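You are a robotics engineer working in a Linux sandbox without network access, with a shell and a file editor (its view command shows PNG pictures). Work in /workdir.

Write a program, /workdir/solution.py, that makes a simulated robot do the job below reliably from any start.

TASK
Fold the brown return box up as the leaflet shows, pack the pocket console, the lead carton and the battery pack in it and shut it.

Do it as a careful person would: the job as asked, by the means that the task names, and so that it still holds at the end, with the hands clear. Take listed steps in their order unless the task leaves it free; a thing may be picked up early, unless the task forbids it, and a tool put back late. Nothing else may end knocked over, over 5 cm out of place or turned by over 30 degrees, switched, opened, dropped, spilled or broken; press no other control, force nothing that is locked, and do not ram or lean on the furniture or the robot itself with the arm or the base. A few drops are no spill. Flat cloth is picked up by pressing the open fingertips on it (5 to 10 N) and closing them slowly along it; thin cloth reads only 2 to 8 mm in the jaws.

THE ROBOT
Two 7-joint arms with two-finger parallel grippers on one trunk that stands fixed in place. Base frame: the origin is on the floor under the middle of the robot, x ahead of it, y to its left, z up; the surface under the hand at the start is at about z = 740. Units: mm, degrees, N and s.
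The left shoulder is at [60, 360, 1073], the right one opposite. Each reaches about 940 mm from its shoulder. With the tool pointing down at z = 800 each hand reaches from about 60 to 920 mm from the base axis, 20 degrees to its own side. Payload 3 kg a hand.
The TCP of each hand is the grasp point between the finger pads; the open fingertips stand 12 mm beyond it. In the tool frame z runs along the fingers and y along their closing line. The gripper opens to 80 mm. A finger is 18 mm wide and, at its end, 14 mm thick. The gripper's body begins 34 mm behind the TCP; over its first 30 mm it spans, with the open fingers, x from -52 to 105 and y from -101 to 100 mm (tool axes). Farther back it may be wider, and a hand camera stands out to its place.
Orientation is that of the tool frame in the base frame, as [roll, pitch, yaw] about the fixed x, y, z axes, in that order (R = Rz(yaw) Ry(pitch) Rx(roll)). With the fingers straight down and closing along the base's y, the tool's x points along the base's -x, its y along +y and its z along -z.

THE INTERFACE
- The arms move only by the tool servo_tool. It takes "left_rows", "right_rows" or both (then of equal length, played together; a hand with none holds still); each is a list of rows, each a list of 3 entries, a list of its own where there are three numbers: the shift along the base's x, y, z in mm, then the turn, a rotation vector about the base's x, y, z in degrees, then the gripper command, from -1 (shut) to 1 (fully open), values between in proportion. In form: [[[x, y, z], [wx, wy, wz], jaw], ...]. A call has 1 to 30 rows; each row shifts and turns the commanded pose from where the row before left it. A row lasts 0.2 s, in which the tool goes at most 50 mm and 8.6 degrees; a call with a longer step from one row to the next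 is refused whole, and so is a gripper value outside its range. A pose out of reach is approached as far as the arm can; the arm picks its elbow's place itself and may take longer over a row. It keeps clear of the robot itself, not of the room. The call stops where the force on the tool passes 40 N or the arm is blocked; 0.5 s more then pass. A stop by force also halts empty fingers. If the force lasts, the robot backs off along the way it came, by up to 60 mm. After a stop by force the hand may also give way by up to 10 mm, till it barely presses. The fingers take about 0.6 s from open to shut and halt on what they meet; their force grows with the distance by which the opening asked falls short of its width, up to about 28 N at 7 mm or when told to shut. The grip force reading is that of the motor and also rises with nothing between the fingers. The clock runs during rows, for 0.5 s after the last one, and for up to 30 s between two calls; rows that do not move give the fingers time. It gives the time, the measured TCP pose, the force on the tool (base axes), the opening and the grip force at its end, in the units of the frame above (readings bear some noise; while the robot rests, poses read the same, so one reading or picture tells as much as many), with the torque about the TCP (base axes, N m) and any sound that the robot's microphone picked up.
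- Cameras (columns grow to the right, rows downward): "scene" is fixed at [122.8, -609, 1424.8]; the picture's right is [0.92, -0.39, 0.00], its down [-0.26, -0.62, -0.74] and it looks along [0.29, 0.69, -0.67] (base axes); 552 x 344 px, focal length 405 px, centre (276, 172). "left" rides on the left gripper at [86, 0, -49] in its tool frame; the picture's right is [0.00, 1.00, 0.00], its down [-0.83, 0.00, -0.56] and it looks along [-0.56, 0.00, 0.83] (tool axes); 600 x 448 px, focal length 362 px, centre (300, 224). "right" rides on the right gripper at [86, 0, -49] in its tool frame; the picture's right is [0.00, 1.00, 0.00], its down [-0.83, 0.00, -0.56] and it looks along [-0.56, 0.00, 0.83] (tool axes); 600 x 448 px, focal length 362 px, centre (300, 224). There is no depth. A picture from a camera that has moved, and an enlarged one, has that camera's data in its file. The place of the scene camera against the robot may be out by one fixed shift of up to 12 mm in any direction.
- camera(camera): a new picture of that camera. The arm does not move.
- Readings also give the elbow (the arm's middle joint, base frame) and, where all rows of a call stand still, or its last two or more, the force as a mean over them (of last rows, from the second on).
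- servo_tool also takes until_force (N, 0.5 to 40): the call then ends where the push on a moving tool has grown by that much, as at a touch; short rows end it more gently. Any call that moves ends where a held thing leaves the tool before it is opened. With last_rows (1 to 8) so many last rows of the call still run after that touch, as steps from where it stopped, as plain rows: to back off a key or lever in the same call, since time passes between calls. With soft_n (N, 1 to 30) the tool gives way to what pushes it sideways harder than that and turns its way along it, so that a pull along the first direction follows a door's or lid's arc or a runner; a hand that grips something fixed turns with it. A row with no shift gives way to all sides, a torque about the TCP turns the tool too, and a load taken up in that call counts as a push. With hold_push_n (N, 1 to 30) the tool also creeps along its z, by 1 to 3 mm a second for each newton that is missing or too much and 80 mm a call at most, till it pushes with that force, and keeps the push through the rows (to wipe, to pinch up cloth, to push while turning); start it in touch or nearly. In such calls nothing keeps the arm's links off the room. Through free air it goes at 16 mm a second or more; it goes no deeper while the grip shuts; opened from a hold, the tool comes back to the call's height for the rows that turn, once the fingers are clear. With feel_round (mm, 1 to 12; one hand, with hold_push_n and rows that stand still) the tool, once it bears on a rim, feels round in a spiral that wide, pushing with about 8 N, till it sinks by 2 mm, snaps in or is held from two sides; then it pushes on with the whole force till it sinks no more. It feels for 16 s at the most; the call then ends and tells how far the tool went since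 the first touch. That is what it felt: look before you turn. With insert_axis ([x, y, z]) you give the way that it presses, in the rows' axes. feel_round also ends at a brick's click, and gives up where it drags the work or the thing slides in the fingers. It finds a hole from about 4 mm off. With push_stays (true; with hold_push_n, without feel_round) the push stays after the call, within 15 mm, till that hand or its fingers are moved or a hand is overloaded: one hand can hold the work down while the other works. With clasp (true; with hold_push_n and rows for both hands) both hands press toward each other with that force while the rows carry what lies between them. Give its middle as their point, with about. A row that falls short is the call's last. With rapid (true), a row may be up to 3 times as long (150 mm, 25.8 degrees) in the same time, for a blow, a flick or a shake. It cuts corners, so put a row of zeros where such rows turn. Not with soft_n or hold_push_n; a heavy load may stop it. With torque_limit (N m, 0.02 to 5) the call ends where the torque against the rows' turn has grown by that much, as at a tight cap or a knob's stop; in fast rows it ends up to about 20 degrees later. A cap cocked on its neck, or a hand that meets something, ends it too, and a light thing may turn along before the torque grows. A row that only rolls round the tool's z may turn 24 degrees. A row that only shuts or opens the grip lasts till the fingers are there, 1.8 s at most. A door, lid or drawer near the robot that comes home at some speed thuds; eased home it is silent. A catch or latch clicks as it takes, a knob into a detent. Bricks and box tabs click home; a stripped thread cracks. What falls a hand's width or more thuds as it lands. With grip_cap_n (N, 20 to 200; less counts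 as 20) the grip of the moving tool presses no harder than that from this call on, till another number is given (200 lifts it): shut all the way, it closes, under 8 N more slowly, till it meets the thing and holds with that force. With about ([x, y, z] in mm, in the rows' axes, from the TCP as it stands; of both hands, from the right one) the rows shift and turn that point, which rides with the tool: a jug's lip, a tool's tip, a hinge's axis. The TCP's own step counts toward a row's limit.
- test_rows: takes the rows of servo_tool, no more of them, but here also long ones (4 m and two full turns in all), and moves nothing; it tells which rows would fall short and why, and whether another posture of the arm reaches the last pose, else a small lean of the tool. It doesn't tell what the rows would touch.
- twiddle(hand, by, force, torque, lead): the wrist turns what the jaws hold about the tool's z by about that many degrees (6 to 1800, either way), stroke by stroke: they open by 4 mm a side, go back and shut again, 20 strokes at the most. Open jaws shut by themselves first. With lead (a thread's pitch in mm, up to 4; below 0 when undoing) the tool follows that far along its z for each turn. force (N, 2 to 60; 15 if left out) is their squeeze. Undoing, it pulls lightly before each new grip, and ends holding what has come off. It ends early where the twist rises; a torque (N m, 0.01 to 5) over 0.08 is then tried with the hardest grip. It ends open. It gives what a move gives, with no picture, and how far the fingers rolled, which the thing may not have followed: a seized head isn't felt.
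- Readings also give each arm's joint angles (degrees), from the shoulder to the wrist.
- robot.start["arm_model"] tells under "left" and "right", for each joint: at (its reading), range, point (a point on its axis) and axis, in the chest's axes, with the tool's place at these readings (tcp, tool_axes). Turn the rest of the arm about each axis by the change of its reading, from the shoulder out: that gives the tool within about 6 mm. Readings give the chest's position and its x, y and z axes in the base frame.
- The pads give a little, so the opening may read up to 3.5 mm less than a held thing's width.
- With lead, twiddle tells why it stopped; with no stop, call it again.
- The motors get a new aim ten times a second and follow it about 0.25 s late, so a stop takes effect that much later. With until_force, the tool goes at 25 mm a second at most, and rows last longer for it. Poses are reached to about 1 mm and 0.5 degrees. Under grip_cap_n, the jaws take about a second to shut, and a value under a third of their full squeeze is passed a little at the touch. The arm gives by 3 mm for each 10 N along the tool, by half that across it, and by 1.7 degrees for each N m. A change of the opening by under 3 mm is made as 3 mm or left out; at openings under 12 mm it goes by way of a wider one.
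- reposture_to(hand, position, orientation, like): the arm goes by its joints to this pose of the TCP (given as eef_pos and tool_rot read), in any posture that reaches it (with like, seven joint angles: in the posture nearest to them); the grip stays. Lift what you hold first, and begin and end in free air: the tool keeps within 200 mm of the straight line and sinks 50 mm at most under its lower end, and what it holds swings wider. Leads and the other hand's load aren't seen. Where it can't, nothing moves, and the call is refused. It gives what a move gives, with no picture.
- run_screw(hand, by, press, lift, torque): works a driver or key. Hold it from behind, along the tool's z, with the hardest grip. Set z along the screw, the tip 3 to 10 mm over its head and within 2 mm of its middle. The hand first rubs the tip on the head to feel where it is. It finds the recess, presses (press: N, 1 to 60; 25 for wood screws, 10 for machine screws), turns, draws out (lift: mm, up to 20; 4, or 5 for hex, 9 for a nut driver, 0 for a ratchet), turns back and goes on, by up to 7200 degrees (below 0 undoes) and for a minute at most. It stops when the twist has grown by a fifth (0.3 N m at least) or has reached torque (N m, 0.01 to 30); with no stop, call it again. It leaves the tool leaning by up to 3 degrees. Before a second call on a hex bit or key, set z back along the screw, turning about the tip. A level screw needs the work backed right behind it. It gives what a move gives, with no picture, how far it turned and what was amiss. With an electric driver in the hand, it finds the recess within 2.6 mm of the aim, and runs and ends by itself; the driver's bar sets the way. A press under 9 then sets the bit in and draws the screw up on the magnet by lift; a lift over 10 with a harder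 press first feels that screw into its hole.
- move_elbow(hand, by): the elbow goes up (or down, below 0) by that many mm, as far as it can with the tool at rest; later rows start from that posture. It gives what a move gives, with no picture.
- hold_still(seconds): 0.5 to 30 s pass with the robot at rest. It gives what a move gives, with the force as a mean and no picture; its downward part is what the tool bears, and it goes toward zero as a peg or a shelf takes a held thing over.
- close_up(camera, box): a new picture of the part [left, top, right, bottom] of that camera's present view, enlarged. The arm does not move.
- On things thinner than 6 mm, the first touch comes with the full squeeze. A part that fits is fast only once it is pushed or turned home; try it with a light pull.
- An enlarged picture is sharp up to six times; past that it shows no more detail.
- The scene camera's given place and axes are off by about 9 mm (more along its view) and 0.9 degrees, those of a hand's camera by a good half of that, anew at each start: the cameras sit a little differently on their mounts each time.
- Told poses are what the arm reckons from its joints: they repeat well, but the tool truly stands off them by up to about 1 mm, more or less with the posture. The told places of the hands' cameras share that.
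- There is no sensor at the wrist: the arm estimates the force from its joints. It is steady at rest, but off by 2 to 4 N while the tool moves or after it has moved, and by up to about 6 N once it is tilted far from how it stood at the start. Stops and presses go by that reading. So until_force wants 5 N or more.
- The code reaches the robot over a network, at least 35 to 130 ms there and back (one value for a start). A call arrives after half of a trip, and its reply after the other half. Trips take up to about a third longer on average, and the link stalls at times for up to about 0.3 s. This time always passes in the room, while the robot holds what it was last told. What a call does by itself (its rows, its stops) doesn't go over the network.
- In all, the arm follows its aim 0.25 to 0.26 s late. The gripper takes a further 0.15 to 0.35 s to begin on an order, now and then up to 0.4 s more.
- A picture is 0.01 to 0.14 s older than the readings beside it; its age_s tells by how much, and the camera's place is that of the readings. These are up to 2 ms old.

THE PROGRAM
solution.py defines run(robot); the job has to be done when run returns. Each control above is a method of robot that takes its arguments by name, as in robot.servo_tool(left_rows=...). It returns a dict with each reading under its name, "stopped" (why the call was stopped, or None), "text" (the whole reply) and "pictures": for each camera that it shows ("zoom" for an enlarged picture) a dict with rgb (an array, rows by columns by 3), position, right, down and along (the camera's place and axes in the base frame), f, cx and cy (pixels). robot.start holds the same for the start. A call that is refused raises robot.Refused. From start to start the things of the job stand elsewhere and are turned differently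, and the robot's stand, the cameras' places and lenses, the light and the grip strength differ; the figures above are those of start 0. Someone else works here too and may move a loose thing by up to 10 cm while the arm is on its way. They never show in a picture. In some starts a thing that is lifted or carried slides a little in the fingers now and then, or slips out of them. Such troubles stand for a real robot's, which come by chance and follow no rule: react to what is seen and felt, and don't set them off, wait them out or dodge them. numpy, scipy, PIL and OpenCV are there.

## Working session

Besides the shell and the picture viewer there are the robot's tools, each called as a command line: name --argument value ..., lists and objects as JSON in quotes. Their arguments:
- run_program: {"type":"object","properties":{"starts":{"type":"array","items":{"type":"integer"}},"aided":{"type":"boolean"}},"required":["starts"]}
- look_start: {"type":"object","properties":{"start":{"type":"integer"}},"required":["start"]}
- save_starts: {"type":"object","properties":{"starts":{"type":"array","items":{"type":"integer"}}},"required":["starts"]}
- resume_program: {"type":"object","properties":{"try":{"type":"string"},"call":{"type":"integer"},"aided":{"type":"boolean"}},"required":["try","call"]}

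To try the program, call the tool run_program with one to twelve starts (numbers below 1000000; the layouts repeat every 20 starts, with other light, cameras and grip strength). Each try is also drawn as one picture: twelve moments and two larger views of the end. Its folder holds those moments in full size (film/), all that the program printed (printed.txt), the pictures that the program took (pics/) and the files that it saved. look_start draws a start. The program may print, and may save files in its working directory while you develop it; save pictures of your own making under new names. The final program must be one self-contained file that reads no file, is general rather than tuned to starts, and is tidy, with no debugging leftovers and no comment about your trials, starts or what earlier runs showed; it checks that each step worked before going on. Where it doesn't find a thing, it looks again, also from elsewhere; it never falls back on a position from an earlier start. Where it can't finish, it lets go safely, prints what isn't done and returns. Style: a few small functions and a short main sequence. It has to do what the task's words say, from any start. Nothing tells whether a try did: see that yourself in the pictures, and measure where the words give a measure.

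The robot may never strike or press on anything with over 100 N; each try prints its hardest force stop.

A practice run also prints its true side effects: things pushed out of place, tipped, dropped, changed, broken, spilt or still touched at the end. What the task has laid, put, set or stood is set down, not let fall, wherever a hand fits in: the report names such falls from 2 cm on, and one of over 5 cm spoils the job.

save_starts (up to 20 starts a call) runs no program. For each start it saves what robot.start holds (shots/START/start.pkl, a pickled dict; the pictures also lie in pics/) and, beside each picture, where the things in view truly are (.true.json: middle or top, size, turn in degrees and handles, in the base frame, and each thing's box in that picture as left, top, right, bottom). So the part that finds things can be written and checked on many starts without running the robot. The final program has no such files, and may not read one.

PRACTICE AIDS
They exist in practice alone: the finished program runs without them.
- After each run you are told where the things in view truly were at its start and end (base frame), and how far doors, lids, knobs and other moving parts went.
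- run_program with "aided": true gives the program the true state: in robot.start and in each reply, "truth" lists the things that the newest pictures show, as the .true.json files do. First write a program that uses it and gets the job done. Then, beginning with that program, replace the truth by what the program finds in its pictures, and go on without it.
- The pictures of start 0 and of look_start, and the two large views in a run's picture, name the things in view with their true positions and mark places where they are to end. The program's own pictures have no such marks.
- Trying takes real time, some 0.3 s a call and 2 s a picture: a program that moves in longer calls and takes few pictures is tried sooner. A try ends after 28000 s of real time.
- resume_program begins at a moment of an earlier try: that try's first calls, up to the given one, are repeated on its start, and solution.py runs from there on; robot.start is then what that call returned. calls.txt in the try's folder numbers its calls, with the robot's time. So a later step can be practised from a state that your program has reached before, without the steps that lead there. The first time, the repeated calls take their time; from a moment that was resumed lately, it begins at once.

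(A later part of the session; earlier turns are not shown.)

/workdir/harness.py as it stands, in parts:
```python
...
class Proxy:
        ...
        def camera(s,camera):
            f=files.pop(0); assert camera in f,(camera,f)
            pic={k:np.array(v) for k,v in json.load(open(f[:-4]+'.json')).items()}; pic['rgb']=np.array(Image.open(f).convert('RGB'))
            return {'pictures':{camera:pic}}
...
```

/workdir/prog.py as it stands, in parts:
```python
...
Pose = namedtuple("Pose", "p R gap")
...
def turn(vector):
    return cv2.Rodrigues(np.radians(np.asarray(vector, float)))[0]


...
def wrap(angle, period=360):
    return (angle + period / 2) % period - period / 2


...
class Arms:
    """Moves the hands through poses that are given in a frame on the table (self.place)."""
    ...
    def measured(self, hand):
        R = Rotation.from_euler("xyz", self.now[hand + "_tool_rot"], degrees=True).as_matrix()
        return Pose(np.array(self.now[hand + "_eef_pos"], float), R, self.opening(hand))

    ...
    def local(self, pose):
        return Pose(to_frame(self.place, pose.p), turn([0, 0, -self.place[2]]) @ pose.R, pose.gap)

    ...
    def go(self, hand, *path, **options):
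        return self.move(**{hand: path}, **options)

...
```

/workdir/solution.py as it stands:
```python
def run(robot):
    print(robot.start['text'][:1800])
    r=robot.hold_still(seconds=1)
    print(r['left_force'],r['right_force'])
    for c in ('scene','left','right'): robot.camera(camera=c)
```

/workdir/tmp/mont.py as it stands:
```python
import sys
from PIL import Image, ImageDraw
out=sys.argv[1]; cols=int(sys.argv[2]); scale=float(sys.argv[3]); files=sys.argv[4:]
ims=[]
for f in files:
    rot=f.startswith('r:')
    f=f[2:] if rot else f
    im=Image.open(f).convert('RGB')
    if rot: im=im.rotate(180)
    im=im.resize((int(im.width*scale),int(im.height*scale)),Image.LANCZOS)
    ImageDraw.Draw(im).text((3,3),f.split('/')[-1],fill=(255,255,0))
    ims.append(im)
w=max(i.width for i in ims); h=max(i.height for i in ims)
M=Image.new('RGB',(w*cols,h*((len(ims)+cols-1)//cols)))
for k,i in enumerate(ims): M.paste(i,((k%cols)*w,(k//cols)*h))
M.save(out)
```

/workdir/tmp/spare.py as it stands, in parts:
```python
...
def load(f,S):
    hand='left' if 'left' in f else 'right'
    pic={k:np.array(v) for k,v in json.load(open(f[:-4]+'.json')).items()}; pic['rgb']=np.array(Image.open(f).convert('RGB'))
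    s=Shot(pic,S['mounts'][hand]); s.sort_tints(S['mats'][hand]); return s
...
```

resume_program --try "144_start96" --call 155

```text
start 96: the program ran to its end; ended at 323 s after 4 calls; force stops 2, the hardest at 40 N; side effects: parcel right front ear is still touched; picture: runs/147_start96/film.png
truly, at the start (base frame, mm): brown return box middle [474.0, 181.0, 741.0], turned 24.0 degrees; pocket console middle [527.0, -151.0, 757.0], turned -179.0 degrees; brown return box inside top [474.0, 182.0, 743.0], turned 24.0 degrees; lead carton middle [525.0, -241.0, 758.0], turned 174.0 degrees; order board middle [525.0, -231.0, 744.0], turned 178.0 degrees; yellow cloth middle [749.0, -313.0, 766.0], its own corners [[750.0, -331.0, 741.0], [741.0, -208.0, 741.0], [727.0, -393.0, 755.0], [770.0, -427.0, 741.0]], 20% lying open; brown return box right side middle [586.0, 229.0, 741.0], turned to 0.0 degrees (shut 90.0, open 0.0); brown return box front wall middle [515.0, 87.0, 741.0], turned to -0.0 degrees (shut 90.0, open 0.0); brown return box back wall middle [434.0, 275.0, 741.0], turned to -0.0 degrees (shut 90.0, open 0.0); brown return box right front ear middle [627.0, 135.0, 741.0], turned to -0.0 degrees (shut 90.0, open 0.0); brown return box wall top middle [527.0, 60.0, 741.0], turned to -0.0 degrees (shut 90.0, open 0.0); brown return box right back ear middle [546.0, 323.0, 741.0], turned to 0.0 degrees (shut 90.0, open 0.0); red power plug middle [690.0, -500.0, 746.0], turned -90.0 degrees; brown return box left side middle [362.0, 132.0, 741.0], turned to 0.0 degrees (shut 90.0, open 0.0); brown return box inner wall middle [538.0, 34.0, 741.0], turned to -0.0 degrees (shut 90.0, open 0.0); brown return box left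 front ear middle [403.0, 38.0, 741.0], turned to -0.0 degrees (shut 90.0, open 0.0)
truly, at the end (base frame, mm): brown return box middle [467.0, 118.0, 741.0], turned -6.0 degrees; pocket console middle [527.0, -151.0, 757.0], turned -179.0 degrees; brown return box inside top [467.0, 120.0, 743.0], turned -6.0 degrees; lead carton middle [525.0, -241.0, 758.0], turned 174.0 degrees; battery pack middle [522.0, -326.0, 756.0], turned -176.0 degrees; brown return box right front ear middle [532.0, 55.0, 766.0], turned to 125.5 degrees (shut 90.0, open 0.0); brown return box lid middle [488.0, 316.0, 741.0], turned to -0.0 degrees (shut 90.0, open 0.0); brown return box right side middle [562.0, 108.0, 767.0], turned to 92.0 degrees (shut 90.0, open 0.0); brown return box front wall middle [456.0, 16.0, 742.0], turned to 0.1 degrees (shut 90.0, open 0.0); brown return box left lid wing middle [378.0, 331.0, 742.0], turned to 0.1 degrees (shut 90.0, open 0.0); brown return box back wall middle [478.0, 220.0, 741.0], turned to 0.0 degrees (shut 90.0, open 0.0); brown return box wall top middle [453.0, -12.0, 742.0], turned to -0.0 degrees (shut 90.0, open 0.0); brown return box right back ear middle [542.0, 187.0, 766.0], turned to 83.5 degrees (shut 90.0, open 0.0); brown return box inner wall middle [450.0, -41.0, 742.0], turned to 0.1 degrees (shut 90.0, open 0.0); brown return box right lid wing middle [599.0, 307.0, 742.0], turned to 0.4 degrees (shut 90.0, open 0.0); box leaflet middle [805.0, 169.0, 873.0], turned -75.0 degrees
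truly, parts that move: brown return box right side turns from 90 (shut) to 0 (open) degrees: 0 at the start, 0 to 154 on the way, 92 at the end; brown return box front wall turns from 90 (shut) to 0 (open) degrees: -0 at the start, -0.1 to 0.4 on the way, 0.1 at the end; brown return box back wall turns from 90 (shut) to 0 (open) degrees: -0 at the start, -1.4 to -0 on the way, 0 at the end; brown return box right front ear turns from 90 (shut) to 0 (open) degrees: -0 at the start, -56.4 to 125.6 on the way, 125.5 at the end; brown return box wall top turns from 90 (shut) to 0 (open) degrees: -0 at the start, -0.2 to -0 on the way, -0 at the end; brown return box right back ear turns from 90 (shut) to 0 (open) degrees: 0 at the start, -54.7 to 145.1 on the way, 83.5 at the end; brown return box left side turns from 90 (shut) to 0 (open) degrees: 0 at the start, 0 to 147.6 on the way, 87.6 at the end; brown return box inner wall turns from 90 (shut) to 0 (open) degrees: -0 at the start, -0 to 0.2 on the way, 0.1 at the end
time_s: 320.9
left_eef_pos: [467.5, 319.3, 758.2]
left_tool_rot: [-180.0, -29.7, -91.5]
left_force: [-0.2, -1.0, -1.8]
left_ft_torque: [-0.02, -0.19, 0.27]
left_opening: 69.5
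left_finger_force: 0.0
left_joint angles: [23.1, 25.1, -21.5, 142.5, 74.6, 40.3, 22.4]
left_elbow: [259.1, 307.9, 1327.0]
right_eef_pos: [522.2, 63.4, 776.9]
right_tool_rot: [179.2, 1.6, 138.1]
right_force: [0.9, 0.5, 0.5]
right_ft_torque: [-0.04, 0.05, -0.02]
right_opening: 2.9
right_finger_force: 31.9
right_joint angles: [62.6, 41.6, -19.9, 108.5, 21.5, 32.7, 71.1]
right_elbow: [208.0, -134.9, 1258.0]
right joints allow a turn about the tool's z of: [70.0, -330.0]
chest position: [0.2, -0.1, 1073.0]
chest axes: [[1.0, 0.0, -0.0001], [0.0, 1.0, -0.0002], [0.0001, 0.0002, 1.0]]
stops so far: 2, the hardest at 40 N
stopped in row 27 (left hand): the force on the tool passed its limit at 40 N (the readings are from after the stop); the commanded pose is now the measured one
[-0.4, -1.2, -1.7] [0.7, 0.9, 0.0]
```

```bash
cd /workdir; cp prog.py solution.py; python3 tmp/mont.py tmp/m.png 3 1.0 $(ls runs/147_start96/pics/*.png | tail -3)
```

```text
(no output)
```

View /workdir/tmp/m.png

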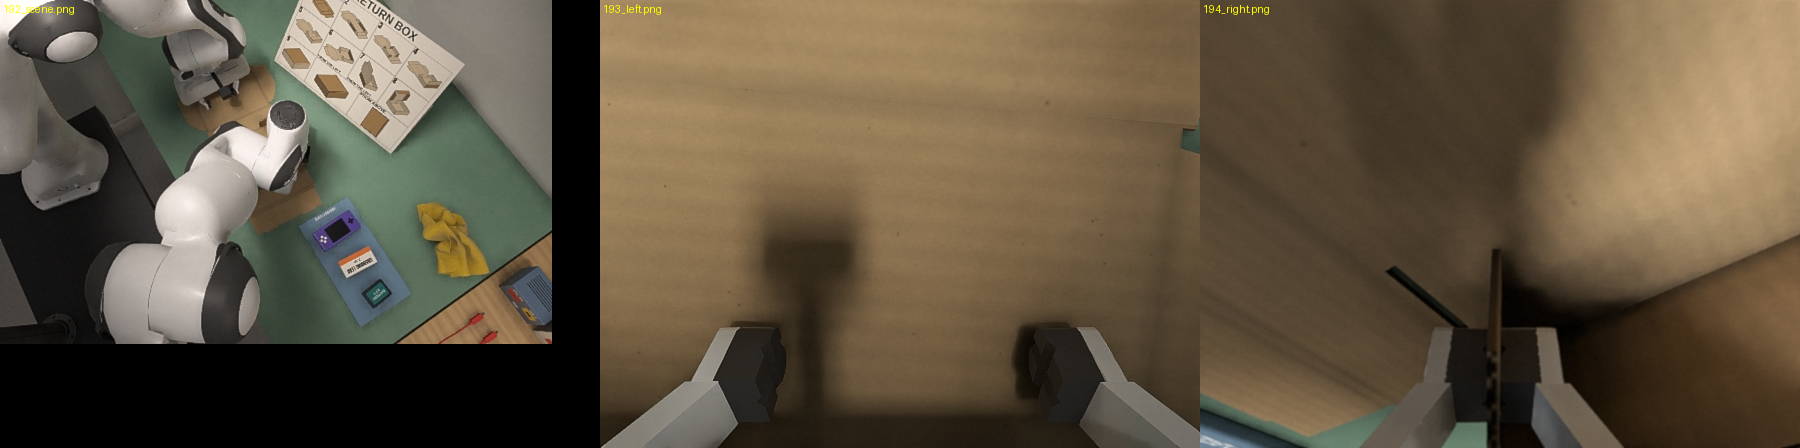

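```bash
cd /workdir; cat > tmp/peek6.py <<'EOF'
import sys; sys.path.insert(0,'/workdir')
import pickle, json, numpy as np, prog
from prog import *
def run(robot):
    cfg=json.load(open('/workdir/tmp/cfg6.json'))
    s=pickle.load(open('/workdir/runs/137_start80/job0.pkl','rb'))['start']
    class P:
        start={**s,**robot.start}; Refused=robot.Refused
        def __getattr__(self,n):
            def f(**k):
                r=getattr(robot,n)(**k)
                box=[t for t in r.get('truth',[]) if t.get('name')=='brown return box']
                print(n,r['stopped'] and r['stopped'][:90],'R',r['right_tool_rot'],r['right_force'],r['right_ft_torque'],' L',r['left_eef_pos'],r['left_force'],r['left_ft_torque'],box and box[0].get('turn'))
                return r
            return f
    arms=Arms(P())
    print(robot.start['left_force'],robot.start['left_eef_pos'])
    arms.aim['right']=arms.aim['right']._replace(gap=0)
    L=arms.measured('left'); Rr=arms.measured('right')
    yaw=np.degrees(np.arctan2(L.R[1,0],L.R[0,0]))+90
    head=np.degrees(np.arctan2(Rr.R[1,0],Rr.R[0,0]))-yaw
    start=wrap(-90-head)
    print('yaw',yaw,'start',start,L.p,Rr.p)
    hinge=Rr.p-45*Rr.R[:,0]; up=-Rr.R[:,2]
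    def at(a):
        T=turn(-up*(a-start)); return arms.local(Pose(hinge+T@(Rr.p-hinge),T@Rr.R,0))
    last=start
    for a,n,deg in cfg['stages']:
        try: arms.go('right',*map(at,np.linspace(last,a,n)),deg=deg)
        except Trouble as e: print(e); break
        last=a
    robot.camera(camera='scene')
EOF
echo '{"stages":[[0,3,8],[40,3,8],[80,3,8],[100,2,8],[115,2,8],[130,2,8],[145,2,8],[0,10,8],[145,10,8]]}' > tmp/cfg6.json
cp tmp/peek6.py solution.py
```

```text
(no output)
```

resume_program --try "144_start96" --call 154

```text
start 96: the program ran to its end; ended at 338 s after 10 calls; force stops 1, the hardest at 40 N; side effects: parcel lid is still touched; parcel right front ear is still touched; picture: runs/148_start96/film.png
truly, at the start (base frame, mm): brown return box middle [474.0, 181.0, 741.0], turned 24.0 degrees; pocket console middle [527.0, -151.0, 757.0], turned -179.0 degrees; brown return box inside top [474.0, 182.0, 743.0], turned 24.0 degrees; lead carton middle [525.0, -241.0, 758.0], turned 174.0 degrees; order board middle [525.0, -231.0, 744.0], turned 178.0 degrees; yellow cloth middle [749.0, -313.0, 766.0], its own corners [[750.0, -331.0, 741.0], [741.0, -208.0, 741.0], [727.0, -393.0, 755.0], [770.0, -427.0, 741.0]], 20% lying open; brown return box right side middle [586.0, 229.0, 741.0], turned to 0.0 degrees (shut 90.0, open 0.0); brown return box front wall middle [515.0, 87.0, 741.0], turned to -0.0 degrees (shut 90.0, open 0.0); brown return box back wall middle [434.0, 275.0, 741.0], turned to -0.0 degrees (shut 90.0, open 0.0); brown return box right front ear middle [627.0, 135.0, 741.0], turned to -0.0 degrees (shut 90.0, open 0.0); brown return box wall top middle [527.0, 60.0, 741.0], turned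 to -0.0 degrees (shut 90.0, open 0.0); brown return box right back ear middle [546.0, 323.0, 741.0], turned to 0.0 degrees (shut 90.0, open 0.0); red power plug middle [690.0, -500.0, 746.0], turned -90.0 degrees; brown return box left side middle [362.0, 132.0, 741.0], turned to 0.0 degrees (shut 90.0, open 0.0); brown return box inner wall middle [538.0, 34.0, 741.0], turned to -0.0 degrees (shut 90.0, open 0.0); brown return box left front ear middle [403.0, 38.0, 741.0], turned to -0.0 degrees (shut 90.0, open 0.0)
truly, at the end (base frame, mm): brown return box middle [463.0, 121.0, 741.0], turned -5.0 degrees; pocket console middle [527.0, -151.0, 757.0], turned -179.0 degrees; brown return box inside top [463.0, 123.0, 743.0], turned -5.0 degrees; lead carton middle [525.0, -241.0, 758.0], turned 174.0 degrees; battery pack middle [522.0, -326.0, 756.0], turned -176.0 degrees; brown return box right front ear middle [536.0, 65.0, 766.0], turned to 142.0 degrees (shut 90.0, open 0.0); brown return box lid middle [479.0, 320.0, 741.0], turned to 0.0 degrees (shut 90.0, open 0.0); brown return box right side middle [558.0, 113.0, 767.0], turned to 92.0 degrees (shut 90.0, open 0.0); brown return box back wall middle [471.0, 223.0, 741.0], turned to -0.0 degrees (shut 90.0, open 0.0); brown return box front wall middle [454.0, 19.0, 742.0], turned to 0.3 degrees (shut 90.0, open 0.0); brown return box left lid wing middle [369.0, 332.0, 742.0], turned to 0.1 degrees (shut 90.0, open 0.0); brown return box right back ear middle [536.0, 192.0, 766.0], turned to 83.5 degrees (shut 90.0, open 0.0); brown return box wall top middle [452.0, -10.0, 742.0], turned to -0.1 degrees (shut 90.0, open 0.0); brown return box right lid wing middle [591.0, 314.0, 742.0], turned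 to 0.4 degrees (shut 90.0, open 0.0); brown return box inner wall middle [450.0, -38.0, 742.0], turned to 0.1 degrees (shut 90.0, open 0.0); box leaflet middle [805.0, 169.0, 873.0], turned -75.0 degrees
truly, parts that move: brown return box right side turns from 90 (shut) to 0 (open) degrees: 0 at the start, 0 to 154 on the way, 92 at the end; brown return box front wall turns from 90 (shut) to 0 (open) degrees: -0 at the start, -0.1 to 0.4 on the way, 0.3 at the end; brown return box back wall turns from 90 (shut) to 0 (open) degrees: -0 at the start, -1.4 to -0 on the way, -0 at the end; brown return box right front ear turns from 90 (shut) to 0 (open) degrees: -0 at the start, -56.4 to 144.3 on the way, 142 at the end; brown return box wall top turns from 90 (shut) to 0 (open) degrees: -0 at the start, -0.2 to -0 on the way, -0.1 at the end; brown return box right back ear turns from 90 (shut) to 0 (open) degrees: 0 at the start, -54.7 to 145.1 on the way, 83.5 at the end; brown return box left side turns from 90 (shut) to 0 (open) degrees: 0 at the start, 0 to 147.6 on the way, 87.6 at the end; brown return box inner wall turns from 90 (shut) to 0 (open) degrees: -0 at the start, -0 to 0.2 on the way, 0.1 at the end
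[-4.3, -1.7, 17.3] [466.5, 314.0, 757.7]
yaw -1.7000000000000028 start -15.100000000000023 [466.5 314.  757.7] [563.9  -3.8 778.2]
servo_tool None R [-178.1, 0.0, -91.5] [4.7, 2.3, 0.0] [-0.19, 0.16, -0.14]  L [466.5, 314.0, 757.7] [-3.8, -1.6, 17.1] [-0.05, -0.07, 0.12] []
servo_tool None R [-178.4, 1.2, -131.4] [4.3, 0.4, -0.2] [-0.14, 0.1, 0.07]  L [466.6, 314.1, 757.7] [-3.6, -1.7, 17.1] [-0.06, -0.06, 0.14] []
servo_tool None R [-179.7, 2.0, -171.4] [2.4, 2.4, 1.9] [-0.22, 0.12, 0.06]  L [466.7, 314.1, 757.8] [-4.2, -0.5, 17.4] [-0.05, -0.1, 0.13] []
servo_tool None R [179.8, 2.1, 168.7] [1.9, -1.8, 1.2] [-0.19, 0.06, 0.13]  L [466.7, 314.1, 757.8] [-3.0, -1.7, 16.7] [-0.05, -0.04, 0.11] []
servo_tool None R [179.3, 1.9, 153.6] [0.0, -1.7, 2.0] [-0.03, 0.01, 0.0]  L [466.7, 314.1, 757.8] [-3.1, -1.9, 17.4] [-0.03, -0.06, 0.13] []
servo_tool None R [178.6, 1.7, 138.7] [0.2, -0.1, 2.3] [-0.23, 0.07, -0.01]  L [466.7, 314.1, 757.7] [-4.1, -1.1, 17.7] [-0.03, -0.09, 0.18] []
servo_tool None R [178.4, 1.2, 123.7] [1.2, -0.6, 2.2] [-0.3, 0.12, 0.03]  L [466.7, 314.1, 757.8] [-3.7, -1.3, 17.4] [-0.04, -0.06, 0.14] []
servo_tool None R [-178.1, 0.3, -91.4] [3.8, -0.6, 1.9] [-0.11, 0.11, -0.07]  L [466.7, 314.3, 757.7] [-3.8, -0.8, 17.0] [-0.05, -0.09, 0.08] []
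servo_tool None R [178.6, 1.0, 123.2] [0.1, -4.8, 3.4] [-0.01, 0.06, -0.09]  L [468.1, 316.7, 757.8] [0.2, 3.0, 15.1] [-0.05, 0.03, -0.07] []
```

```bash
cd /workdir; cp prog.py solution.py; cmp solution.py tmp/final_144.py && echo "final restored"
```

```text
final restored
```

run_program --starts '[101,102,103,104,105,106,107,108,109,110]'

```text
start 101: the program ran to its end; ended at 958 s after 467 calls; force stops 1, the hardest at 40 N; side effects: none; picture: runs/149_start101/film.png
truly, at the start (base frame, mm): brown return box middle [436.0, 37.0, 741.0], turned 3.0 degrees; pocket console middle [572.0, -422.0, 757.0], turned -9.0 degrees; brown return box inside top [436.0, 38.0, 743.0], turned 3.0 degrees; lead carton middle [591.0, -334.0, 758.0], turned -16.0 degrees; battery pack middle [608.0, -250.0, 756.0], turned -6.0 degrees; brown return box back wall middle [431.0, 139.0, 741.0], turned to -0.0 degrees (shut 90.0, open 0.0); brown return box right side middle [558.0, 43.0, 741.0], turned to 0.0 degrees (shut 90.0, open 0.0); brown return box right back ear middle [553.0, 145.0, 741.0], turned to 0.0 degrees (shut 90.0, open 0.0); brown return box front wall middle [441.0, -66.0, 741.0], turned to -0.0 degrees (shut 90.0, open 0.0); brown return box right front ear middle [563.0, -59.0, 741.0], turned to -0.0 degrees (shut 90.0, open 0.0); brown return box lid middle [426.0, 236.0, 741.0], turned to 0.0 degrees (shut 90.0, open 0.0); brown return box left side middle [314.0, 30.0, 741.0], turned to -0.0 degrees (shut 90.0, open 0.0); brown return box wall top middle [443.0, -94.0, 741.0], turned to -0.0 degrees (shut 90.0, open 0.0); brown return box right lid wing middle [537.0, 245.0, 741.0], turned to 0.0 degrees (shut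 90.0, open 0.0); brown return box left back ear middle [309.0, 132.0, 741.0], turned to 0.0 degrees (shut 90.0, open 0.0); order board middle [588.0, -343.0, 744.0], turned -12.0 degrees
truly, at the end (base frame, mm): brown return box middle [429.0, 30.0, 741.0], turned 4.0 degrees; brown return box inside top [429.0, 31.0, 743.0], turned 4.0 degrees; brown return box wall top middle [435.0, -44.0, 793.0], turned to 88.4 degrees (shut 90.0, open 0.0); brown return box lid middle [429.0, 37.0, 790.0], turned to 94.1 degrees (shut 90.0, open 0.0); brown return box front wall middle [435.0, -47.0, 767.0], turned to 89.4 degrees (shut 90.0, open 0.0); brown return box inner wall middle [434.0, -40.0, 768.0], turned to 90.8 degrees (shut 90.0, open 0.0); brown return box lid flap middle [434.0, -35.0, 767.0], turned to 85.7 degrees (shut 90.0, open 0.0); brown return box back wall middle [423.0, 107.0, 767.0], turned to 87.6 degrees (shut 90.0, open 0.0); brown return box left lid wing middle [338.0, 27.0, 771.0], turned to 92.1 degrees (shut 90.0, open 0.0); brown return box right lid wing middle [521.0, 41.0, 771.0], turned to 89.6 degrees (shut 90.0, open 0.0); brown return box left side middle [333.0, 23.0, 767.0], turned to 89.5 degrees (shut 90.0, open 0.0); brown return box right side middle [525.0, 37.0, 767.0], turned to 89.5 degrees (shut 90.0, open 0.0); order board middle [588.0, -343.0, 744.0], turned -12.0 degrees
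truly, parts that move: brown return box back wall turns from 90 (shut) to 0 (open) degrees: -0 at the start, -1.6 to 90.5 on the way, 87.6 at the end; brown return box right side turns from 90 (shut) to 0 (open) degrees: 0 at the start, 0 to 154.1 on the way, 89.5 at the end; brown return box right back ear turns from 90 (shut) to 0 (open) degrees: 0 at the start, -55.5 to 145.3 on the way, 89.5 at the end; brown return box front wall turns from 90 (shut) to 0 (open) degrees: -0 at the start, -0.1 to 90.5 on the way, 89.4 at the end; brown return box right front ear turns from 90 (shut) to 0 (open) degrees: -0 at the start, -56.5 to 145.1 on the way, 89.6 at the end; brown return box lid turns from 90 (shut) to 0 (open) degrees: 0 at the start, -0.5 to 94.1 on the way, 94.1 at the end; brown return box left side turns from 90 (shut) to 0 (open) degrees: -0 at the start, -0 to 147.6 on the way, 89.5 at the end; brown return box wall top turns from 90 (shut) to 0 (open) degrees: -0 at the start, -0.2 to 93.9 on the way, 88.4 at the end
The box is folded, packed and shut.

start 102: the program ran to its end; ended at 1029 s after 503 calls; force stops 0; side effects: none; picture: runs/149_start102/film.png
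truly, at the start (base frame, mm): brown return box middle [587.0, 222.0, 741.0], turned 57.0 degrees; pocket console middle [600.0, -65.0, 757.0], turned 177.0 degrees; brown return box inside top [586.0, 223.0, 743.0], turned 57.0 degrees; lead carton middle [591.0, -154.0, 758.0], turned 170.0 degrees; battery pack middle [582.0, -239.0, 756.0], turned 180.0 degrees; brown return box right back ear middle [569.0, 380.0, 741.0], turned to 0.0 degrees (shut 90.0, open 0.0); brown return box back wall middle [502.0, 278.0, 741.0], turned to -0.0 degrees (shut 90.0, open 0.0); brown return box right side middle [654.0, 324.0, 741.0], turned to -0.0 degrees (shut 90.0, open 0.0); brown return box right lid wing middle [479.0, 426.0, 741.0], turned to 0.0 degrees (shut 90.0, open 0.0); brown return box lid middle [421.0, 331.0, 741.0], turned to -0.0 degrees (shut 90.0, open 0.0); brown return box right front ear middle [740.0, 268.0, 741.0], turned to -0.0 degrees (shut 90.0, open 0.0); brown return box left back ear middle [435.0, 176.0, 741.0], turned to 0.0 degrees (shut 90.0, open 0.0); brown return box front wall middle [673.0, 166.0, 741.0], turned to -0.0 degrees (shut 90.0, open 0.0); brown return box left side middle [520.0, 120.0, 741.0], turned to 0.0 degrees (shut 90.0, open 0.0); brown return box left lid wing middle [357.0, 240.0, 741.0], turned to 0.0 degrees (shut 90.0, open 0.0); brown return box wall top middle [697.0, 150.0, 741.0], turned to -0.0 degrees (shut 90.0, open 0.0)
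truly, at the end (base frame, mm): brown return box middle [479.0, 139.0, 741.0], turned 5.0 degrees; brown return box inside top [478.0, 140.0, 743.0], turned 5.0 degrees; brown return box wall top middle [485.0, 65.0, 793.0], turned to 85.6 degrees (shut 90.0, open 0.0); brown return box lid middle [478.0, 146.0, 791.0], turned to 93.9 degrees (shut 90.0, open 0.0); brown return box front wall middle [485.0, 62.0, 767.0], turned to 89.5 degrees (shut 90.0, open 0.0); brown return box inner wall middle [484.0, 69.0, 768.0], turned to 93.6 degrees (shut 90.0, open 0.0); brown return box lid flap middle [484.0, 74.0, 767.0], turned to 85.9 degrees (shut 90.0, open 0.0); order board middle [592.0, -145.0, 744.0], turned 174.0 degrees; brown return box back wall middle [472.0, 216.0, 767.0], turned to 87.6 degrees (shut 90.0, open 0.0); brown return box left lid wing middle [387.0, 136.0, 771.0], turned to 92.3 degrees (shut 90.0, open 0.0); brown return box right lid wing middle [570.0, 151.0, 771.0], turned to 89.1 degrees (shut 90.0, open 0.0); brown return box left side middle [382.0, 131.0, 767.0], turned to 89.5 degrees (shut 90.0, open 0.0); brown return box right side middle [575.0, 147.0, 767.0], turned to 89.5 degrees (shut 90.0, open 0.0); yellow cloth middle [849.0, -213.0, 766.0], its own corners [[850.0, -231.0, 741.0], [841.0, -108.0, 741.0], [827.0, -293.0, 755.0], [870.0, -327.0, 741.0]], 20% lying open
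truly, parts that move: brown return box right back ear turns from 90 (shut) to 0 (open) degrees: 0 at the start, -55 to 144.8 on the way, 89.6 at the end; brown return box back wall turns from 90 (shut) to 0 (open) degrees: -0 at the start, -1.7 to 90.5 on the way, 87.6 at the end; brown return box right side turns from 90 (shut) to 0 (open) degrees: -0 at the start, -0 to 153.8 on the way, 89.5 at the end; brown return box right lid wing turns from 90 (shut) to 0 (open) degrees: 0 at the start, 0 to 159 on the way, 89.1 at the end; brown return box lid turns from 90 (shut) to 0 (open) degrees: -0 at the start, -0.5 to 93.9 on the way, 93.9 at the end; brown return box right front ear turns from 90 (shut) to 0 (open) degrees: -0 at the start, -55.5 to 144.6 on the way, 89.6 at the end; brown return box left back ear turns from 90 (shut) to 0 (open) degrees: 0 at the start, -27.8 to 145 on the way, 89.6 at the end; brown return box front wall turns from 90 (shut) to 0 (open) degrees: -0 at the start, -0.3 to 90.5 on the way, 89.5 at the end
The box is folded, packed and shut.

start 103: the program ran to its end; ended at 1093 s after 550 calls; force stops 0; side effects: none; picture: runs/149_start103/film.png
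truly, at the start (base frame, mm): brown return box middle [619.0, 244.0, 741.0], turned 4.0 degrees; pocket console middle [619.0, -87.0, 757.0], turned -141.0 degrees; brown return box inside top [619.0, 246.0, 743.0], turned 4.0 degrees; lead carton middle [671.0, -160.0, 758.0], turned -148.0 degrees; battery pack middle [721.0, -229.0, 756.0], turned -138.0 degrees; order board middle [665.0, -151.0, 744.0], turned -144.0 degrees; brown return box left back ear middle [491.0, 338.0, 741.0], turned to 0.0 degrees (shut 90.0, open 0.0); brown return box back wall middle [613.0, 346.0, 741.0], turned to -0.0 degrees (shut 90.0, open 0.0); brown return box left lid wing middle [495.0, 439.0, 741.0], turned to 0.0 degrees (shut 90.0, open 0.0); brown return box left side middle [497.0, 236.0, 741.0], turned to 0.0 degrees (shut 90.0, open 0.0); brown return box lid middle [607.0, 443.0, 741.0], turned to 0.0 degrees (shut 90.0, open 0.0); brown return box right back ear middle [735.0, 354.0, 741.0], turned to 0.0 degrees (shut 90.0, open 0.0); brown return box lid flap middle [601.0, 535.0, 741.0], turned to 0.0 degrees (shut 90.0, open 0.0); brown return box right lid wing middle [718.0, 453.0, 741.0], turned to 0.0 degrees (shut 90.0, open 0.0); red power lead middle [777.0, -424.0, 743.0]; brown return box left front ear middle [504.0, 134.0, 741.0], turned to -0.0 degrees (shut 90.0, open 0.0)
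truly, at the end (base frame, mm): brown return box middle [578.0, 76.0, 741.0], turned 7.0 degrees; brown return box wall top middle [587.0, 3.0, 793.0], turned to 87.5 degrees (shut 90.0, open 0.0); brown return box lid middle [577.0, 82.0, 791.0], turned to 92.1 degrees (shut 90.0, open 0.0); order board middle [665.0, -152.0, 744.0], turned -144.0 degrees; brown return box front wall middle [587.0, 0.0, 767.0], turned to 89.4 degrees (shut 90.0, open 0.0); brown return box inner wall middle [586.0, 7.0, 768.0], turned to 91.7 degrees (shut 90.0, open 0.0); brown return box lid flap middle [586.0, 11.0, 769.0], turned to 87.9 degrees (shut 90.0, open 0.0); brown return box back wall middle [568.0, 153.0, 767.0], turned to 88.9 degrees (shut 90.0, open 0.0); brown return box left lid wing middle [487.0, 68.0, 772.0], turned to 92.4 degrees (shut 90.0, open 0.0); brown return box right lid wing middle [669.0, 91.0, 772.0], turned to 89.2 degrees (shut 90.0, open 0.0); brown return box left side middle [482.0, 64.0, 767.0], turned to 89.3 degrees (shut 90.0, open 0.0); brown return box right side middle [674.0, 88.0, 767.0], turned to 89.3 degrees (shut 90.0, open 0.0); yellow cloth middle [949.0, -213.0, 766.0], its own corners [[950.0, -231.0, 741.0], [941.0, -108.0, 741.0], [927.0, -293.0, 755.0], [970.0, -327.0, 741.0]], 20% lying open
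truly, parts that move: brown return box left back ear turns from 90 (shut) to 0 (open) degrees: 0 at the start, -26.2 to 145.1 on the way, 89.5 at the end; brown return box back wall turns from 90 (shut) to 0 (open) degrees: -0 at the start, -2.9 to 90.5 on the way, 88.9 at the end; brown return box left lid wing turns from 90 (shut) to 0 (open) degrees: 0 at the start, 0 to 157 on the way, 92.4 at the end; brown return box left side turns from 90 (shut) to 0 (open) degrees: 0 at the start, 0 to 147.2 on the way, 89.3 at the end; brown return box lid turns from 90 (shut) to 0 (open) degrees: 0 at the start, -0.5 to 92.1 on the way, 92.1 at the end; brown return box right back ear turns from 90 (shut) to 0 (open) degrees: 0 at the start, -55.7 to 144.4 on the way, 89.5 at the end; brown return box lid flap turns from 90 (shut) to 0 (open) degrees: 0 at the start, -53.6 to 114.8 on the way, 87.9 at the end; brown return box right lid wing turns from 90 (shut) to 0 (open) degrees: 0 at the start, 0 to 158.2 on the way, 89.2 at the end
The box is folded, packed and shut.

start 104: the program ran to its end; ended at 935 s after 452 calls; force stops 0; side effects: none; picture: runs/149_start104/film.png
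truly, at the start (base frame, mm): brown return box middle [469.0, 257.0, 741.0], turned -19.0 degrees; pocket console middle [434.0, -202.0, 757.0], turned -15.0 degrees; brown return box inside top [469.0, 259.0, 743.0], turned -19.0 degrees; lead carton middle [462.0, -116.0, 758.0], turned -22.0 degrees; battery pack middle [489.0, -35.0, 756.0], turned -12.0 degrees; brown return box right back ear middle [617.0, 313.0, 741.0], turned to 0.0 degrees (shut 90.0, open 0.0); box leaflet middle [790.0, 293.0, 873.0], turned -87.0 degrees; brown return box back wall middle [502.0, 354.0, 741.0], turned to -0.0 degrees (shut 90.0, open 0.0); brown return box right lid wing middle [640.0, 412.0, 741.0], turned to 0.0 degrees (shut 90.0, open 0.0); brown return box right side middle [584.0, 217.0, 741.0], turned to 0.0 degrees (shut 90.0, open 0.0); yellow cloth middle [749.0, -214.0, 766.0], its own corners [[750.0, -232.0, 741.0], [741.0, -108.0, 741.0], [727.0, -293.0, 755.0], [770.0, -327.0, 741.0]], 20% lying open; brown return box lid middle [534.0, 445.0, 741.0], turned to 0.0 degrees (shut 90.0, open 0.0); brown return box lid flap middle [564.0, 533.0, 741.0], turned to 0.0 degrees (shut 90.0, open 0.0); brown return box left back ear middle [387.0, 393.0, 741.0], turned to 0.0 degrees (shut 90.0, open 0.0); brown return box right front ear middle [550.0, 120.0, 741.0], turned to -0.0 degrees (shut 90.0, open 0.0); order board middle [459.0, -126.0, 744.0], turned -18.0 degrees
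truly, at the end (base frame, mm): brown return box middle [461.0, 147.0, 741.0], turned 6.0 degrees; brown return box inside top [461.0, 148.0, 743.0], turned 6.0 degrees; brown return box wall top middle [469.0, 73.0, 793.0], turned to 89.6 degrees (shut 90.0, open 0.0); order board middle [459.0, -126.0, 744.0], turned -18.0 degrees; brown return box lid middle [460.0, 154.0, 791.0], turned to 93.8 degrees (shut 90.0, open 0.0); brown return box front wall middle [470.0, 70.0, 767.0], turned to 89.4 degrees (shut 90.0, open 0.0); brown return box inner wall middle [469.0, 77.0, 767.0], turned to 89.6 degrees (shut 90.0, open 0.0); brown return box lid flap middle [469.0, 82.0, 768.0], turned to 86.0 degrees (shut 90.0, open 0.0); brown return box back wall middle [453.0, 224.0, 767.0], turned to 87.6 degrees (shut 90.0, open 0.0); brown return box left lid wing middle [370.0, 141.0, 771.0], turned to 91.4 degrees (shut 90.0, open 0.0); brown return box right lid wing middle [552.0, 161.0, 771.0], turned to 89.0 degrees (shut 90.0, open 0.0); brown return box left side middle [365.0, 136.0, 767.0], turned to 89.5 degrees (shut 90.0, open 0.0); brown return box right side middle [557.0, 157.0, 767.0], turned to 89.5 degrees (shut 90.0, open 0.0); yellow cloth middle [749.0, -214.0, 766.0], its own corners [[750.0, -232.0, 741.0], [741.0, -108.0, 741.0], [727.0, -293.0, 755.0], [770.0, -327.0, 741.0]], 20% lying open; box leaflet middle [790.0, 293.0, 873.0], turned -87.0 degrees
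truly, parts that move: brown return box right back ear turns from 90 (shut) to 0 (open) degrees: 0 at the start, -55.3 to 143.9 on the way, 89.5 at the end; brown return box back wall turns from 90 (shut) to 0 (open) degrees: -0 at the start, -2.6 to 90.5 on the way, 87.6 at the end; brown return box right lid wing turns from 90 (shut) to 0 (open) degrees: 0 at the start, 0 to 159.5 on the way, 89 at the end; brown return box right side turns from 90 (shut) to 0 (open) degrees: 0 at the start, 0 to 154.5 on the way, 89.5 at the end; brown return box lid turns from 90 (shut) to 0 (open) degrees: 0 at the start, -0.6 to 93.8 on the way, 93.8 at the end; brown return box lid flap turns from 90 (shut) to 0 (open) degrees: 0 at the start, -48.8 to 115.4 on the way, 86 at the end; brown return box left back ear turns from 90 (shut) to 0 (open) degrees: 0 at the start, -25.6 to 144.6 on the way, 89.5 at the end; brown return box right front ear turns from 90 (shut) to 0 (open) degrees: -0 at the start, -58.2 to 140.9 on the way, 89.6 at the end
The box is folded, packed and shut.

start 105: the program ran to its end; ended at 958 s after 438 calls; force stops 1, the hardest at 40 N; side effects: none; picture: runs/149_start105/film.png
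truly, at the start (base frame, mm): brown return box middle [469.0, 63.0, 741.0], turned -12.0 degrees; pocket console middle [431.0, -269.0, 757.0], turned -72.0 degrees; brown return box inside top [469.0, 65.0, 743.0], turned -12.0 degrees; lead carton middle [518.0, -245.0, 758.0], turned -79.0 degrees; battery pack middle [600.0, -223.0, 756.0], turned -69.0 degrees; box leaflet middle [797.0, 230.0, 873.0], turned -75.0 degrees; brown return box right back ear middle [610.0, 137.0, 741.0], turned to 0.0 degrees (shut 90.0, open 0.0); brown return box right lid wing middle [621.0, 238.0, 741.0], turned to 0.0 degrees (shut 90.0, open 0.0); brown return box back wall middle [491.0, 163.0, 741.0], turned to -0.0 degrees (shut 90.0, open 0.0); brown return box lid middle [511.0, 258.0, 741.0], turned to 0.0 degrees (shut 90.0, open 0.0); brown return box right side middle [589.0, 38.0, 741.0], turned to 0.0 degrees (shut 90.0, open 0.0); order board middle [508.0, -248.0, 744.0], turned -75.0 degrees; brown return box lid flap middle [530.0, 349.0, 741.0], turned to 0.0 degrees (shut 90.0, open 0.0); brown return box left lid wing middle [403.0, 285.0, 741.0], turned to 0.0 degrees (shut 90.0, open 0.0); brown return box left back ear middle [371.0, 188.0, 741.0], turned to 0.0 degrees (shut 90.0, open 0.0); brown return box right front ear middle [567.0, -62.0, 741.0], turned to -0.0 degrees (shut 90.0, open 0.0)
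truly, at the end (base frame, mm): brown return box middle [464.0, 50.0, 741.0], turned 6.0 degrees; brown return box wall top middle [471.0, -23.0, 793.0], turned to 84.7 degrees (shut 90.0, open 0.0); brown return box lid middle [463.0, 57.0, 791.0], turned to 93.8 degrees (shut 90.0, open 0.0); order board middle [508.0, -248.0, 744.0], turned -75.0 degrees; brown return box front wall middle [471.0, -26.0, 767.0], turned to 89.5 degrees (shut 90.0, open 0.0); brown return box inner wall middle [470.0, -19.0, 768.0], turned to 94.5 degrees (shut 90.0, open 0.0); brown return box lid flap middle [470.0, -15.0, 768.0], turned to 85.9 degrees (shut 90.0, open 0.0); brown return box back wall middle [456.0, 128.0, 767.0], turned to 87.6 degrees (shut 90.0, open 0.0); brown return box left lid wing middle [372.0, 46.0, 771.0], turned to 91.3 degrees (shut 90.0, open 0.0); brown return box right lid wing middle [555.0, 64.0, 771.0], turned to 89.1 degrees (shut 90.0, open 0.0); brown return box left side middle [367.0, 41.0, 767.0], turned to 89.5 degrees (shut 90.0, open 0.0); brown return box right side middle [560.0, 60.0, 767.0], turned to 89.5 degrees (shut 90.0, open 0.0); yellow cloth middle [749.0, -313.0, 766.0], its own corners [[750.0, -331.0, 741.0], [741.0, -208.0, 741.0], [727.0, -393.0, 755.0], [770.0, -427.0, 741.0]], 20% lying open; box leaflet middle [797.0, 230.0, 873.0], turned -75.0 degrees
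truly, parts that move: brown return box right back ear turns from 90 (shut) to 0 (open) degrees: 0 at the start, -55.1 to 145.1 on the way, 89.6 at the end; brown return box right lid wing turns from 90 (shut) to 0 (open) degrees: 0 at the start, 0 to 158.9 on the way, 89.1 at the end; brown return box back wall turns from 90 (shut) to 0 (open) degrees: -0 at the start, -1.6 to 90.5 on the way, 87.6 at the end; brown return box lid turns from 90 (shut) to 0 (open) degrees: 0 at the start, -0.5 to 93.8 on the way, 93.8 at the end; brown return box right side turns from 90 (shut) to 0 (open) degrees: 0 at the start, 0 to 154.1 on the way, 89.5 at the end; brown return box lid flap turns from 90 (shut) to 0 (open) degrees: 0 at the start, -40.3 to 115.2 on the way, 85.9 at the end; brown return box left lid wing turns from 90 (shut) to 0 (open) degrees: 0 at the start, 0 to 156.1 on the way, 91.3 at the end; brown return box left back ear turns from 90 (shut) to 0 (open) degrees: 0 at the start, -27 to 144.6 on the way, 89.6 at the end
The box is folded, packed and shut.

start 106: the program ran to its end; ended at 967 s after 453 calls; force stops 1, the hardest at 40 N; side effects: none; picture: runs/149_start106/film.png
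truly, at the start (base frame, mm): brown return box middle [492.0, 3.0, 741.0], turned 4.0 degrees; pocket console middle [436.0, -417.0, 757.0], turned 14.0 degrees; brown return box inside top [492.0, 5.0, 743.0], turned 4.0 degrees; lead carton middle [418.0, -329.0, 758.0], turned 7.0 degrees; battery pack middle [401.0, -245.0, 756.0], turned 17.0 degrees; order board middle [420.0, -339.0, 744.0], turned 11.0 degrees; brown return box front wall middle [499.0, -99.0, 741.0], turned to -0.0 degrees (shut 90.0, open 0.0); brown return box right side middle [614.0, 12.0, 741.0], turned to 0.0 degrees (shut 90.0, open 0.0); brown return box wall top middle [501.0, -128.0, 741.0], turned to -0.0 degrees (shut 90.0, open 0.0); brown return box right front ear middle [621.0, -90.0, 741.0], turned to -0.0 degrees (shut 90.0, open 0.0); brown return box back wall middle [485.0, 105.0, 741.0], turned to -0.0 degrees (shut 90.0, open 0.0); brown return box inner wall middle [503.0, -156.0, 741.0], turned to -0.0 degrees (shut 90.0, open 0.0); brown return box left side middle [370.0, -6.0, 741.0], turned to 0.0 degrees (shut 90.0, open 0.0); brown return box right back ear middle [606.0, 113.0, 741.0], turned to 0.0 degrees (shut 90.0, open 0.0); brown return box left front ear middle [378.0, -108.0, 741.0], turned to -0.0 degrees (shut 90.0, open 0.0); brown return box left back ear middle [363.0, 96.0, 741.0], turned to 0.0 degrees (shut 90.0, open 0.0)
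truly, at the end (base frame, mm): brown return box middle [509.0, 39.0, 741.0], turned 7.0 degrees; brown return box inside top [509.0, 40.0, 743.0], turned 7.0 degrees; brown return box wall top middle [518.0, -34.0, 793.0], turned to 88.0 degrees (shut 90.0, open 0.0); brown return box lid middle [508.0, 46.0, 791.0], turned to 93.8 degrees (shut 90.0, open 0.0); brown return box front wall middle [518.0, -38.0, 767.0], turned to 89.4 degrees (shut 90.0, open 0.0); brown return box inner wall middle [517.0, -31.0, 768.0], turned to 91.2 degrees (shut 90.0, open 0.0); brown return box lid flap middle [517.0, -26.0, 768.0], turned to 85.9 degrees (shut 90.0, open 0.0); brown return box back wall middle [500.0, 116.0, 767.0], turned to 87.6 degrees (shut 90.0, open 0.0); brown return box left lid wing middle [418.0, 33.0, 771.0], turned to 91.5 degrees (shut 90.0, open 0.0); brown return box right lid wing middle [600.0, 54.0, 771.0], turned to 89.5 degrees (shut 90.0, open 0.0); brown return box left side middle [413.0, 28.0, 767.0], turned to 89.5 degrees (shut 90.0, open 0.0); brown return box right side middle [605.0, 50.0, 767.0], turned to 89.5 degrees (shut 90.0, open 0.0); order board middle [420.0, -339.0, 744.0], turned 11.0 degrees; box leaflet middle [874.0, 36.0, 873.0], turned -80.0 degrees; yellow cloth middle [799.0, -413.0, 766.0], its own corners [[800.0, -431.0, 741.0], [791.0, -308.0, 741.0], [777.0, -493.0, 755.0], [820.0, -527.0, 741.0]], 20% lying open
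truly, parts that move: brown return box front wall turns from 90 (shut) to 0 (open) degrees: -0 at the start, -0.1 to 90.5 on the way, 89.4 at the end; brown return box right side turns from 90 (shut) to 0 (open) degrees: 0 at the start, 0 to 153.5 on the way, 89.5 at the end; brown return box wall top turns from 90 (shut) to 0 (open) degrees: -0 at the start, -0.1 to 93.9 on the way, 88 at the end; brown return box right front ear turns from 90 (shut) to 0 (open) degrees: -0 at the start, -54.4 to 145.1 on the way, 89.6 at the end; brown return box back wall turns from 90 (shut) to 0 (open) degrees: -0 at the start, -1.6 to 90.5 on the way, 87.6 at the end; brown return box inner wall turns from 90 (shut) to 0 (open) degrees: -0 at the start, -0 to 108.1 on the way, 91.2 at the end; brown return box left side turns from 90 (shut) to 0 (open) degrees: 0 at the start, 0 to 147.4 on the way, 89.5 at the end; brown return box right back ear turns from 90 (shut) to 0 (open) degrees: 0 at the start, -54.4 to 145.3 on the way, 89.5 at the end
The box is folded, packed and shut.

start 107: the program ran to its end; ended at 1027 s after 481 calls; force stops 0; side effects: none; picture: runs/149_start107/film.png
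truly, at the start (base frame, mm): brown return box middle [567.0, 226.0, 741.0], turned 12.0 degrees; pocket console middle [650.0, -214.0, 757.0], turned 83.0 degrees; brown return box inside top [566.0, 228.0, 743.0], turned 12.0 degrees; lead carton middle [561.0, -198.0, 758.0], turned 76.0 degrees; battery pack middle [478.0, -183.0, 756.0], turned 86.0 degrees; order board middle [571.0, -200.0, 744.0], turned 80.0 degrees; brown return box left side middle [447.0, 202.0, 741.0], turned to 0.0 degrees (shut 90.0, open 0.0); brown return box back wall middle [546.0, 326.0, 741.0], turned to -0.0 degrees (shut 90.0, open 0.0); brown return box left back ear middle [427.0, 302.0, 741.0], turned to 0.0 degrees (shut 90.0, open 0.0); brown return box front wall middle [587.0, 126.0, 741.0], turned to -0.0 degrees (shut 90.0, open 0.0); brown return box left front ear middle [468.0, 101.0, 741.0], turned to -0.0 degrees (shut 90.0, open 0.0); brown return box wall top middle [593.0, 98.0, 741.0], turned to -0.0 degrees (shut 90.0, open 0.0); brown return box inner wall middle [599.0, 70.0, 741.0], turned to -0.0 degrees (shut 90.0, open 0.0); brown return box right side middle [686.0, 251.0, 741.0], turned to 0.0 degrees (shut 90.0, open 0.0); brown return box lid middle [527.0, 421.0, 741.0], turned to 0.0 degrees (shut 90.0, open 0.0); brown return box left lid wing middle [417.0, 402.0, 741.0], turned to 0.0 degrees (shut 90.0, open 0.0)
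truly, at the end (base frame, mm): brown return box middle [522.0, 113.0, 741.0], turned 6.0 degrees; brown return box wall top middle [530.0, 40.0, 793.0], turned to 88.7 degrees (shut 90.0, open 0.0); brown return box lid middle [521.0, 120.0, 791.0], turned to 93.7 degrees (shut 90.0, open 0.0); brown return box front wall middle [530.0, 37.0, 767.0], turned to 89.4 degrees (shut 90.0, open 0.0); brown return box inner wall middle [530.0, 44.0, 768.0], turned to 90.5 degrees (shut 90.0, open 0.0); order board middle [571.0, -200.0, 744.0], turned 80.0 degrees; brown return box lid flap middle [529.0, 48.0, 768.0], turned to 86.1 degrees (shut 90.0, open 0.0); brown return box back wall middle [513.0, 190.0, 767.0], turned to 87.6 degrees (shut 90.0, open 0.0); brown return box left lid wing middle [431.0, 107.0, 771.0], turned to 92.3 degrees (shut 90.0, open 0.0); brown return box right lid wing middle [613.0, 128.0, 771.0], turned to 89.3 degrees (shut 90.0, open 0.0); brown return box left side middle [426.0, 102.0, 767.0], turned to 89.6 degrees (shut 90.0, open 0.0); brown return box right side middle [618.0, 124.0, 767.0], turned to 89.5 degrees (shut 90.0, open 0.0)
truly, parts that move: brown return box left side turns from 90 (shut) to 0 (open) degrees: 0 at the start, 0 to 148.1 on the way, 89.6 at the end; brown return box back wall turns from 90 (shut) to 0 (open) degrees: -0 at the start, -1.7 to 90.5 on the way, 87.6 at the end; brown return box left back ear turns from 90 (shut) to 0 (open) degrees: 0 at the start, -27.8 to 145.4 on the way, 89.4 at the end; brown return box front wall turns from 90 (shut) to 0 (open) degrees: -0 at the start, -0.1 to 90.6 on the way, 89.4 at the end; brown return box left front ear turns from 90 (shut) to 0 (open) degrees: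 -0 at the start, -27.8 to 145.3 on the way, 89.6 at the end; brown return box wall top turns from 90 (shut) to 0 (open) degrees: -0 at the start, -0.1 to 92.9 on the way, 88.7 at the end; brown return box inner wall turns from 90 (shut) to 0 (open) degrees: -0 at the start, -0 to 110.9 on the way, 90.5 at the end; brown return box right side turns from 90 (shut) to 0 (open) degrees: 0 at the start, 0 to 154.5 on the way, 89.5 at the end
Looking again: a move was stopped: stopped in row 4 (right hand): the held thing left the tool; the commanded pose is now the measured one
The box is folded, packed and shut.

start 108: the program ran to its end; ended at 1019 s after 488 calls; force stops 0; side effects: none; picture: runs/149_start108/film.png
truly, at the start (base frame, mm): brown return box middle [416.0, 185.0, 741.0], turned 17.0 degrees; pocket console middle [580.0, -197.0, 757.0], turned 12.0 degrees; brown return box inside top [415.0, 186.0, 743.0], turned 17.0 degrees; lead carton middle [565.0, -109.0, 758.0], turned 5.0 degrees; battery pack middle [551.0, -25.0, 756.0], turned 15.0 degrees; yellow cloth middle [749.0, -213.0, 766.0], its own corners [[750.0, -231.0, 741.0], [741.0, -108.0, 741.0], [727.0, -293.0, 755.0], [770.0, -327.0, 741.0]], 20% lying open; order board middle [567.0, -119.0, 744.0], turned 9.0 degrees; brown return box right back ear middle [503.0, 318.0, 741.0], turned to 0.0 degrees (shut 90.0, open 0.0); red power plug middle [690.0, -400.0, 746.0], turned -90.0 degrees; brown return box right side middle [533.0, 220.0, 741.0], turned to 0.0 degrees (shut 90.0, open 0.0); brown return box right lid wing middle [463.0, 411.0, 741.0], turned to 0.0 degrees (shut 90.0, open 0.0); red power lead middle [577.0, -424.0, 743.0];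 box leaflet middle [840.0, 252.0, 873.0], turned -76.0 degrees; red power plug middle [690.0, -448.0, 746.0], turned -90.0 degrees; brown return box back wall middle [386.0, 283.0, 741.0], turned to -0.0 degrees (shut 90.0, open 0.0); brown return box right front ear middle [562.0, 122.0, 741.0], turned to -0.0 degrees (shut 90.0, open 0.0)
truly, at the end (base frame, mm): brown return box middle [460.0, 146.0, 741.0], turned 6.0 degrees; brown return box inside top [460.0, 148.0, 743.0], turned 6.0 degrees; brown return box wall top middle [468.0, 73.0, 793.0], turned to 86.7 degrees (shut 90.0, open 0.0); brown return box lid middle [459.0, 153.0, 791.0], turned to 93.8 degrees (shut 90.0, open 0.0); brown return box front wall middle [468.0, 70.0, 767.0], turned to 89.4 degrees (shut 90.0, open 0.0); brown return box inner wall middle [467.0, 77.0, 768.0], turned to 92.5 degrees (shut 90.0, open 0.0); order board middle [567.0, -119.0, 744.0], turned 9.0 degrees; brown return box lid flap middle [467.0, 81.0, 768.0], turned to 86.0 degrees (shut 90.0, open 0.0); brown return box back wall middle [452.0, 223.0, 767.0], turned to 87.6 degrees (shut 90.0, open 0.0); brown return box left lid wing middle [368.0, 141.0, 771.0], turned to 90.7 degrees (shut 90.0, open 0.0); brown return box left side middle [364.0, 136.0, 767.0], turned to 89.5 degrees (shut 90.0, open 0.0); brown return box right side middle [556.0, 156.0, 767.0], turned to 89.5 degrees (shut 90.0, open 0.0); yellow cloth middle [749.0, -213.0, 766.0], its own corners [[750.0, -231.0, 741.0], [741.0, -108.0, 741.0], [727.0, -293.0, 755.0], [770.0, -327.0, 741.0]], 20% lying open; box leaflet middle [840.0, 252.0, 873.0], turned -76.0 degrees
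truly, parts that move: brown return box right back ear turns from 90 (shut) to 0 (open) degrees: 0 at the start, -55.1 to 145.8 on the way, 89.6 at the end; brown return box right side turns from 90 (shut) to 0 (open) degrees: 0 at the start, 0 to 154.2 on the way, 89.5 at the end; brown return box right lid wing turns from 90 (shut) to 0 (open) degrees: 0 at the start, 0 to 158.6 on the way, 88.9 at the end; brown return box back wall turns from 90 (shut) to 0 (open) degrees: -0 at the start, -2 to 90.5 on the way, 87.6 at the end; brown return box right front ear turns from 90 (shut) to 0 (open) degrees: -0 at the start, -56.9 to 144.6 on the way, 89.6 at the end; brown return box front wall turns from 90 (shut) to 0 (open) degrees: -0 at the start, -0.1 to 90.6 on the way, 89.4 at the end; brown return box wall top turns from 90 (shut) to 0 (open) degrees: -0 at the start, -0.2 to 90.1 on the way, 86.7 at the end; brown return box left side turns from 90 (shut) to 0 (open) degrees: 0 at the start, 0 to 147.2 on the way, 89.5 at the end
The box is folded, packed and shut.

start 109: the program ran to its end; ended at 989 s after 459 calls; force stops 0; side effects: none; picture: runs/149_start109/film.png
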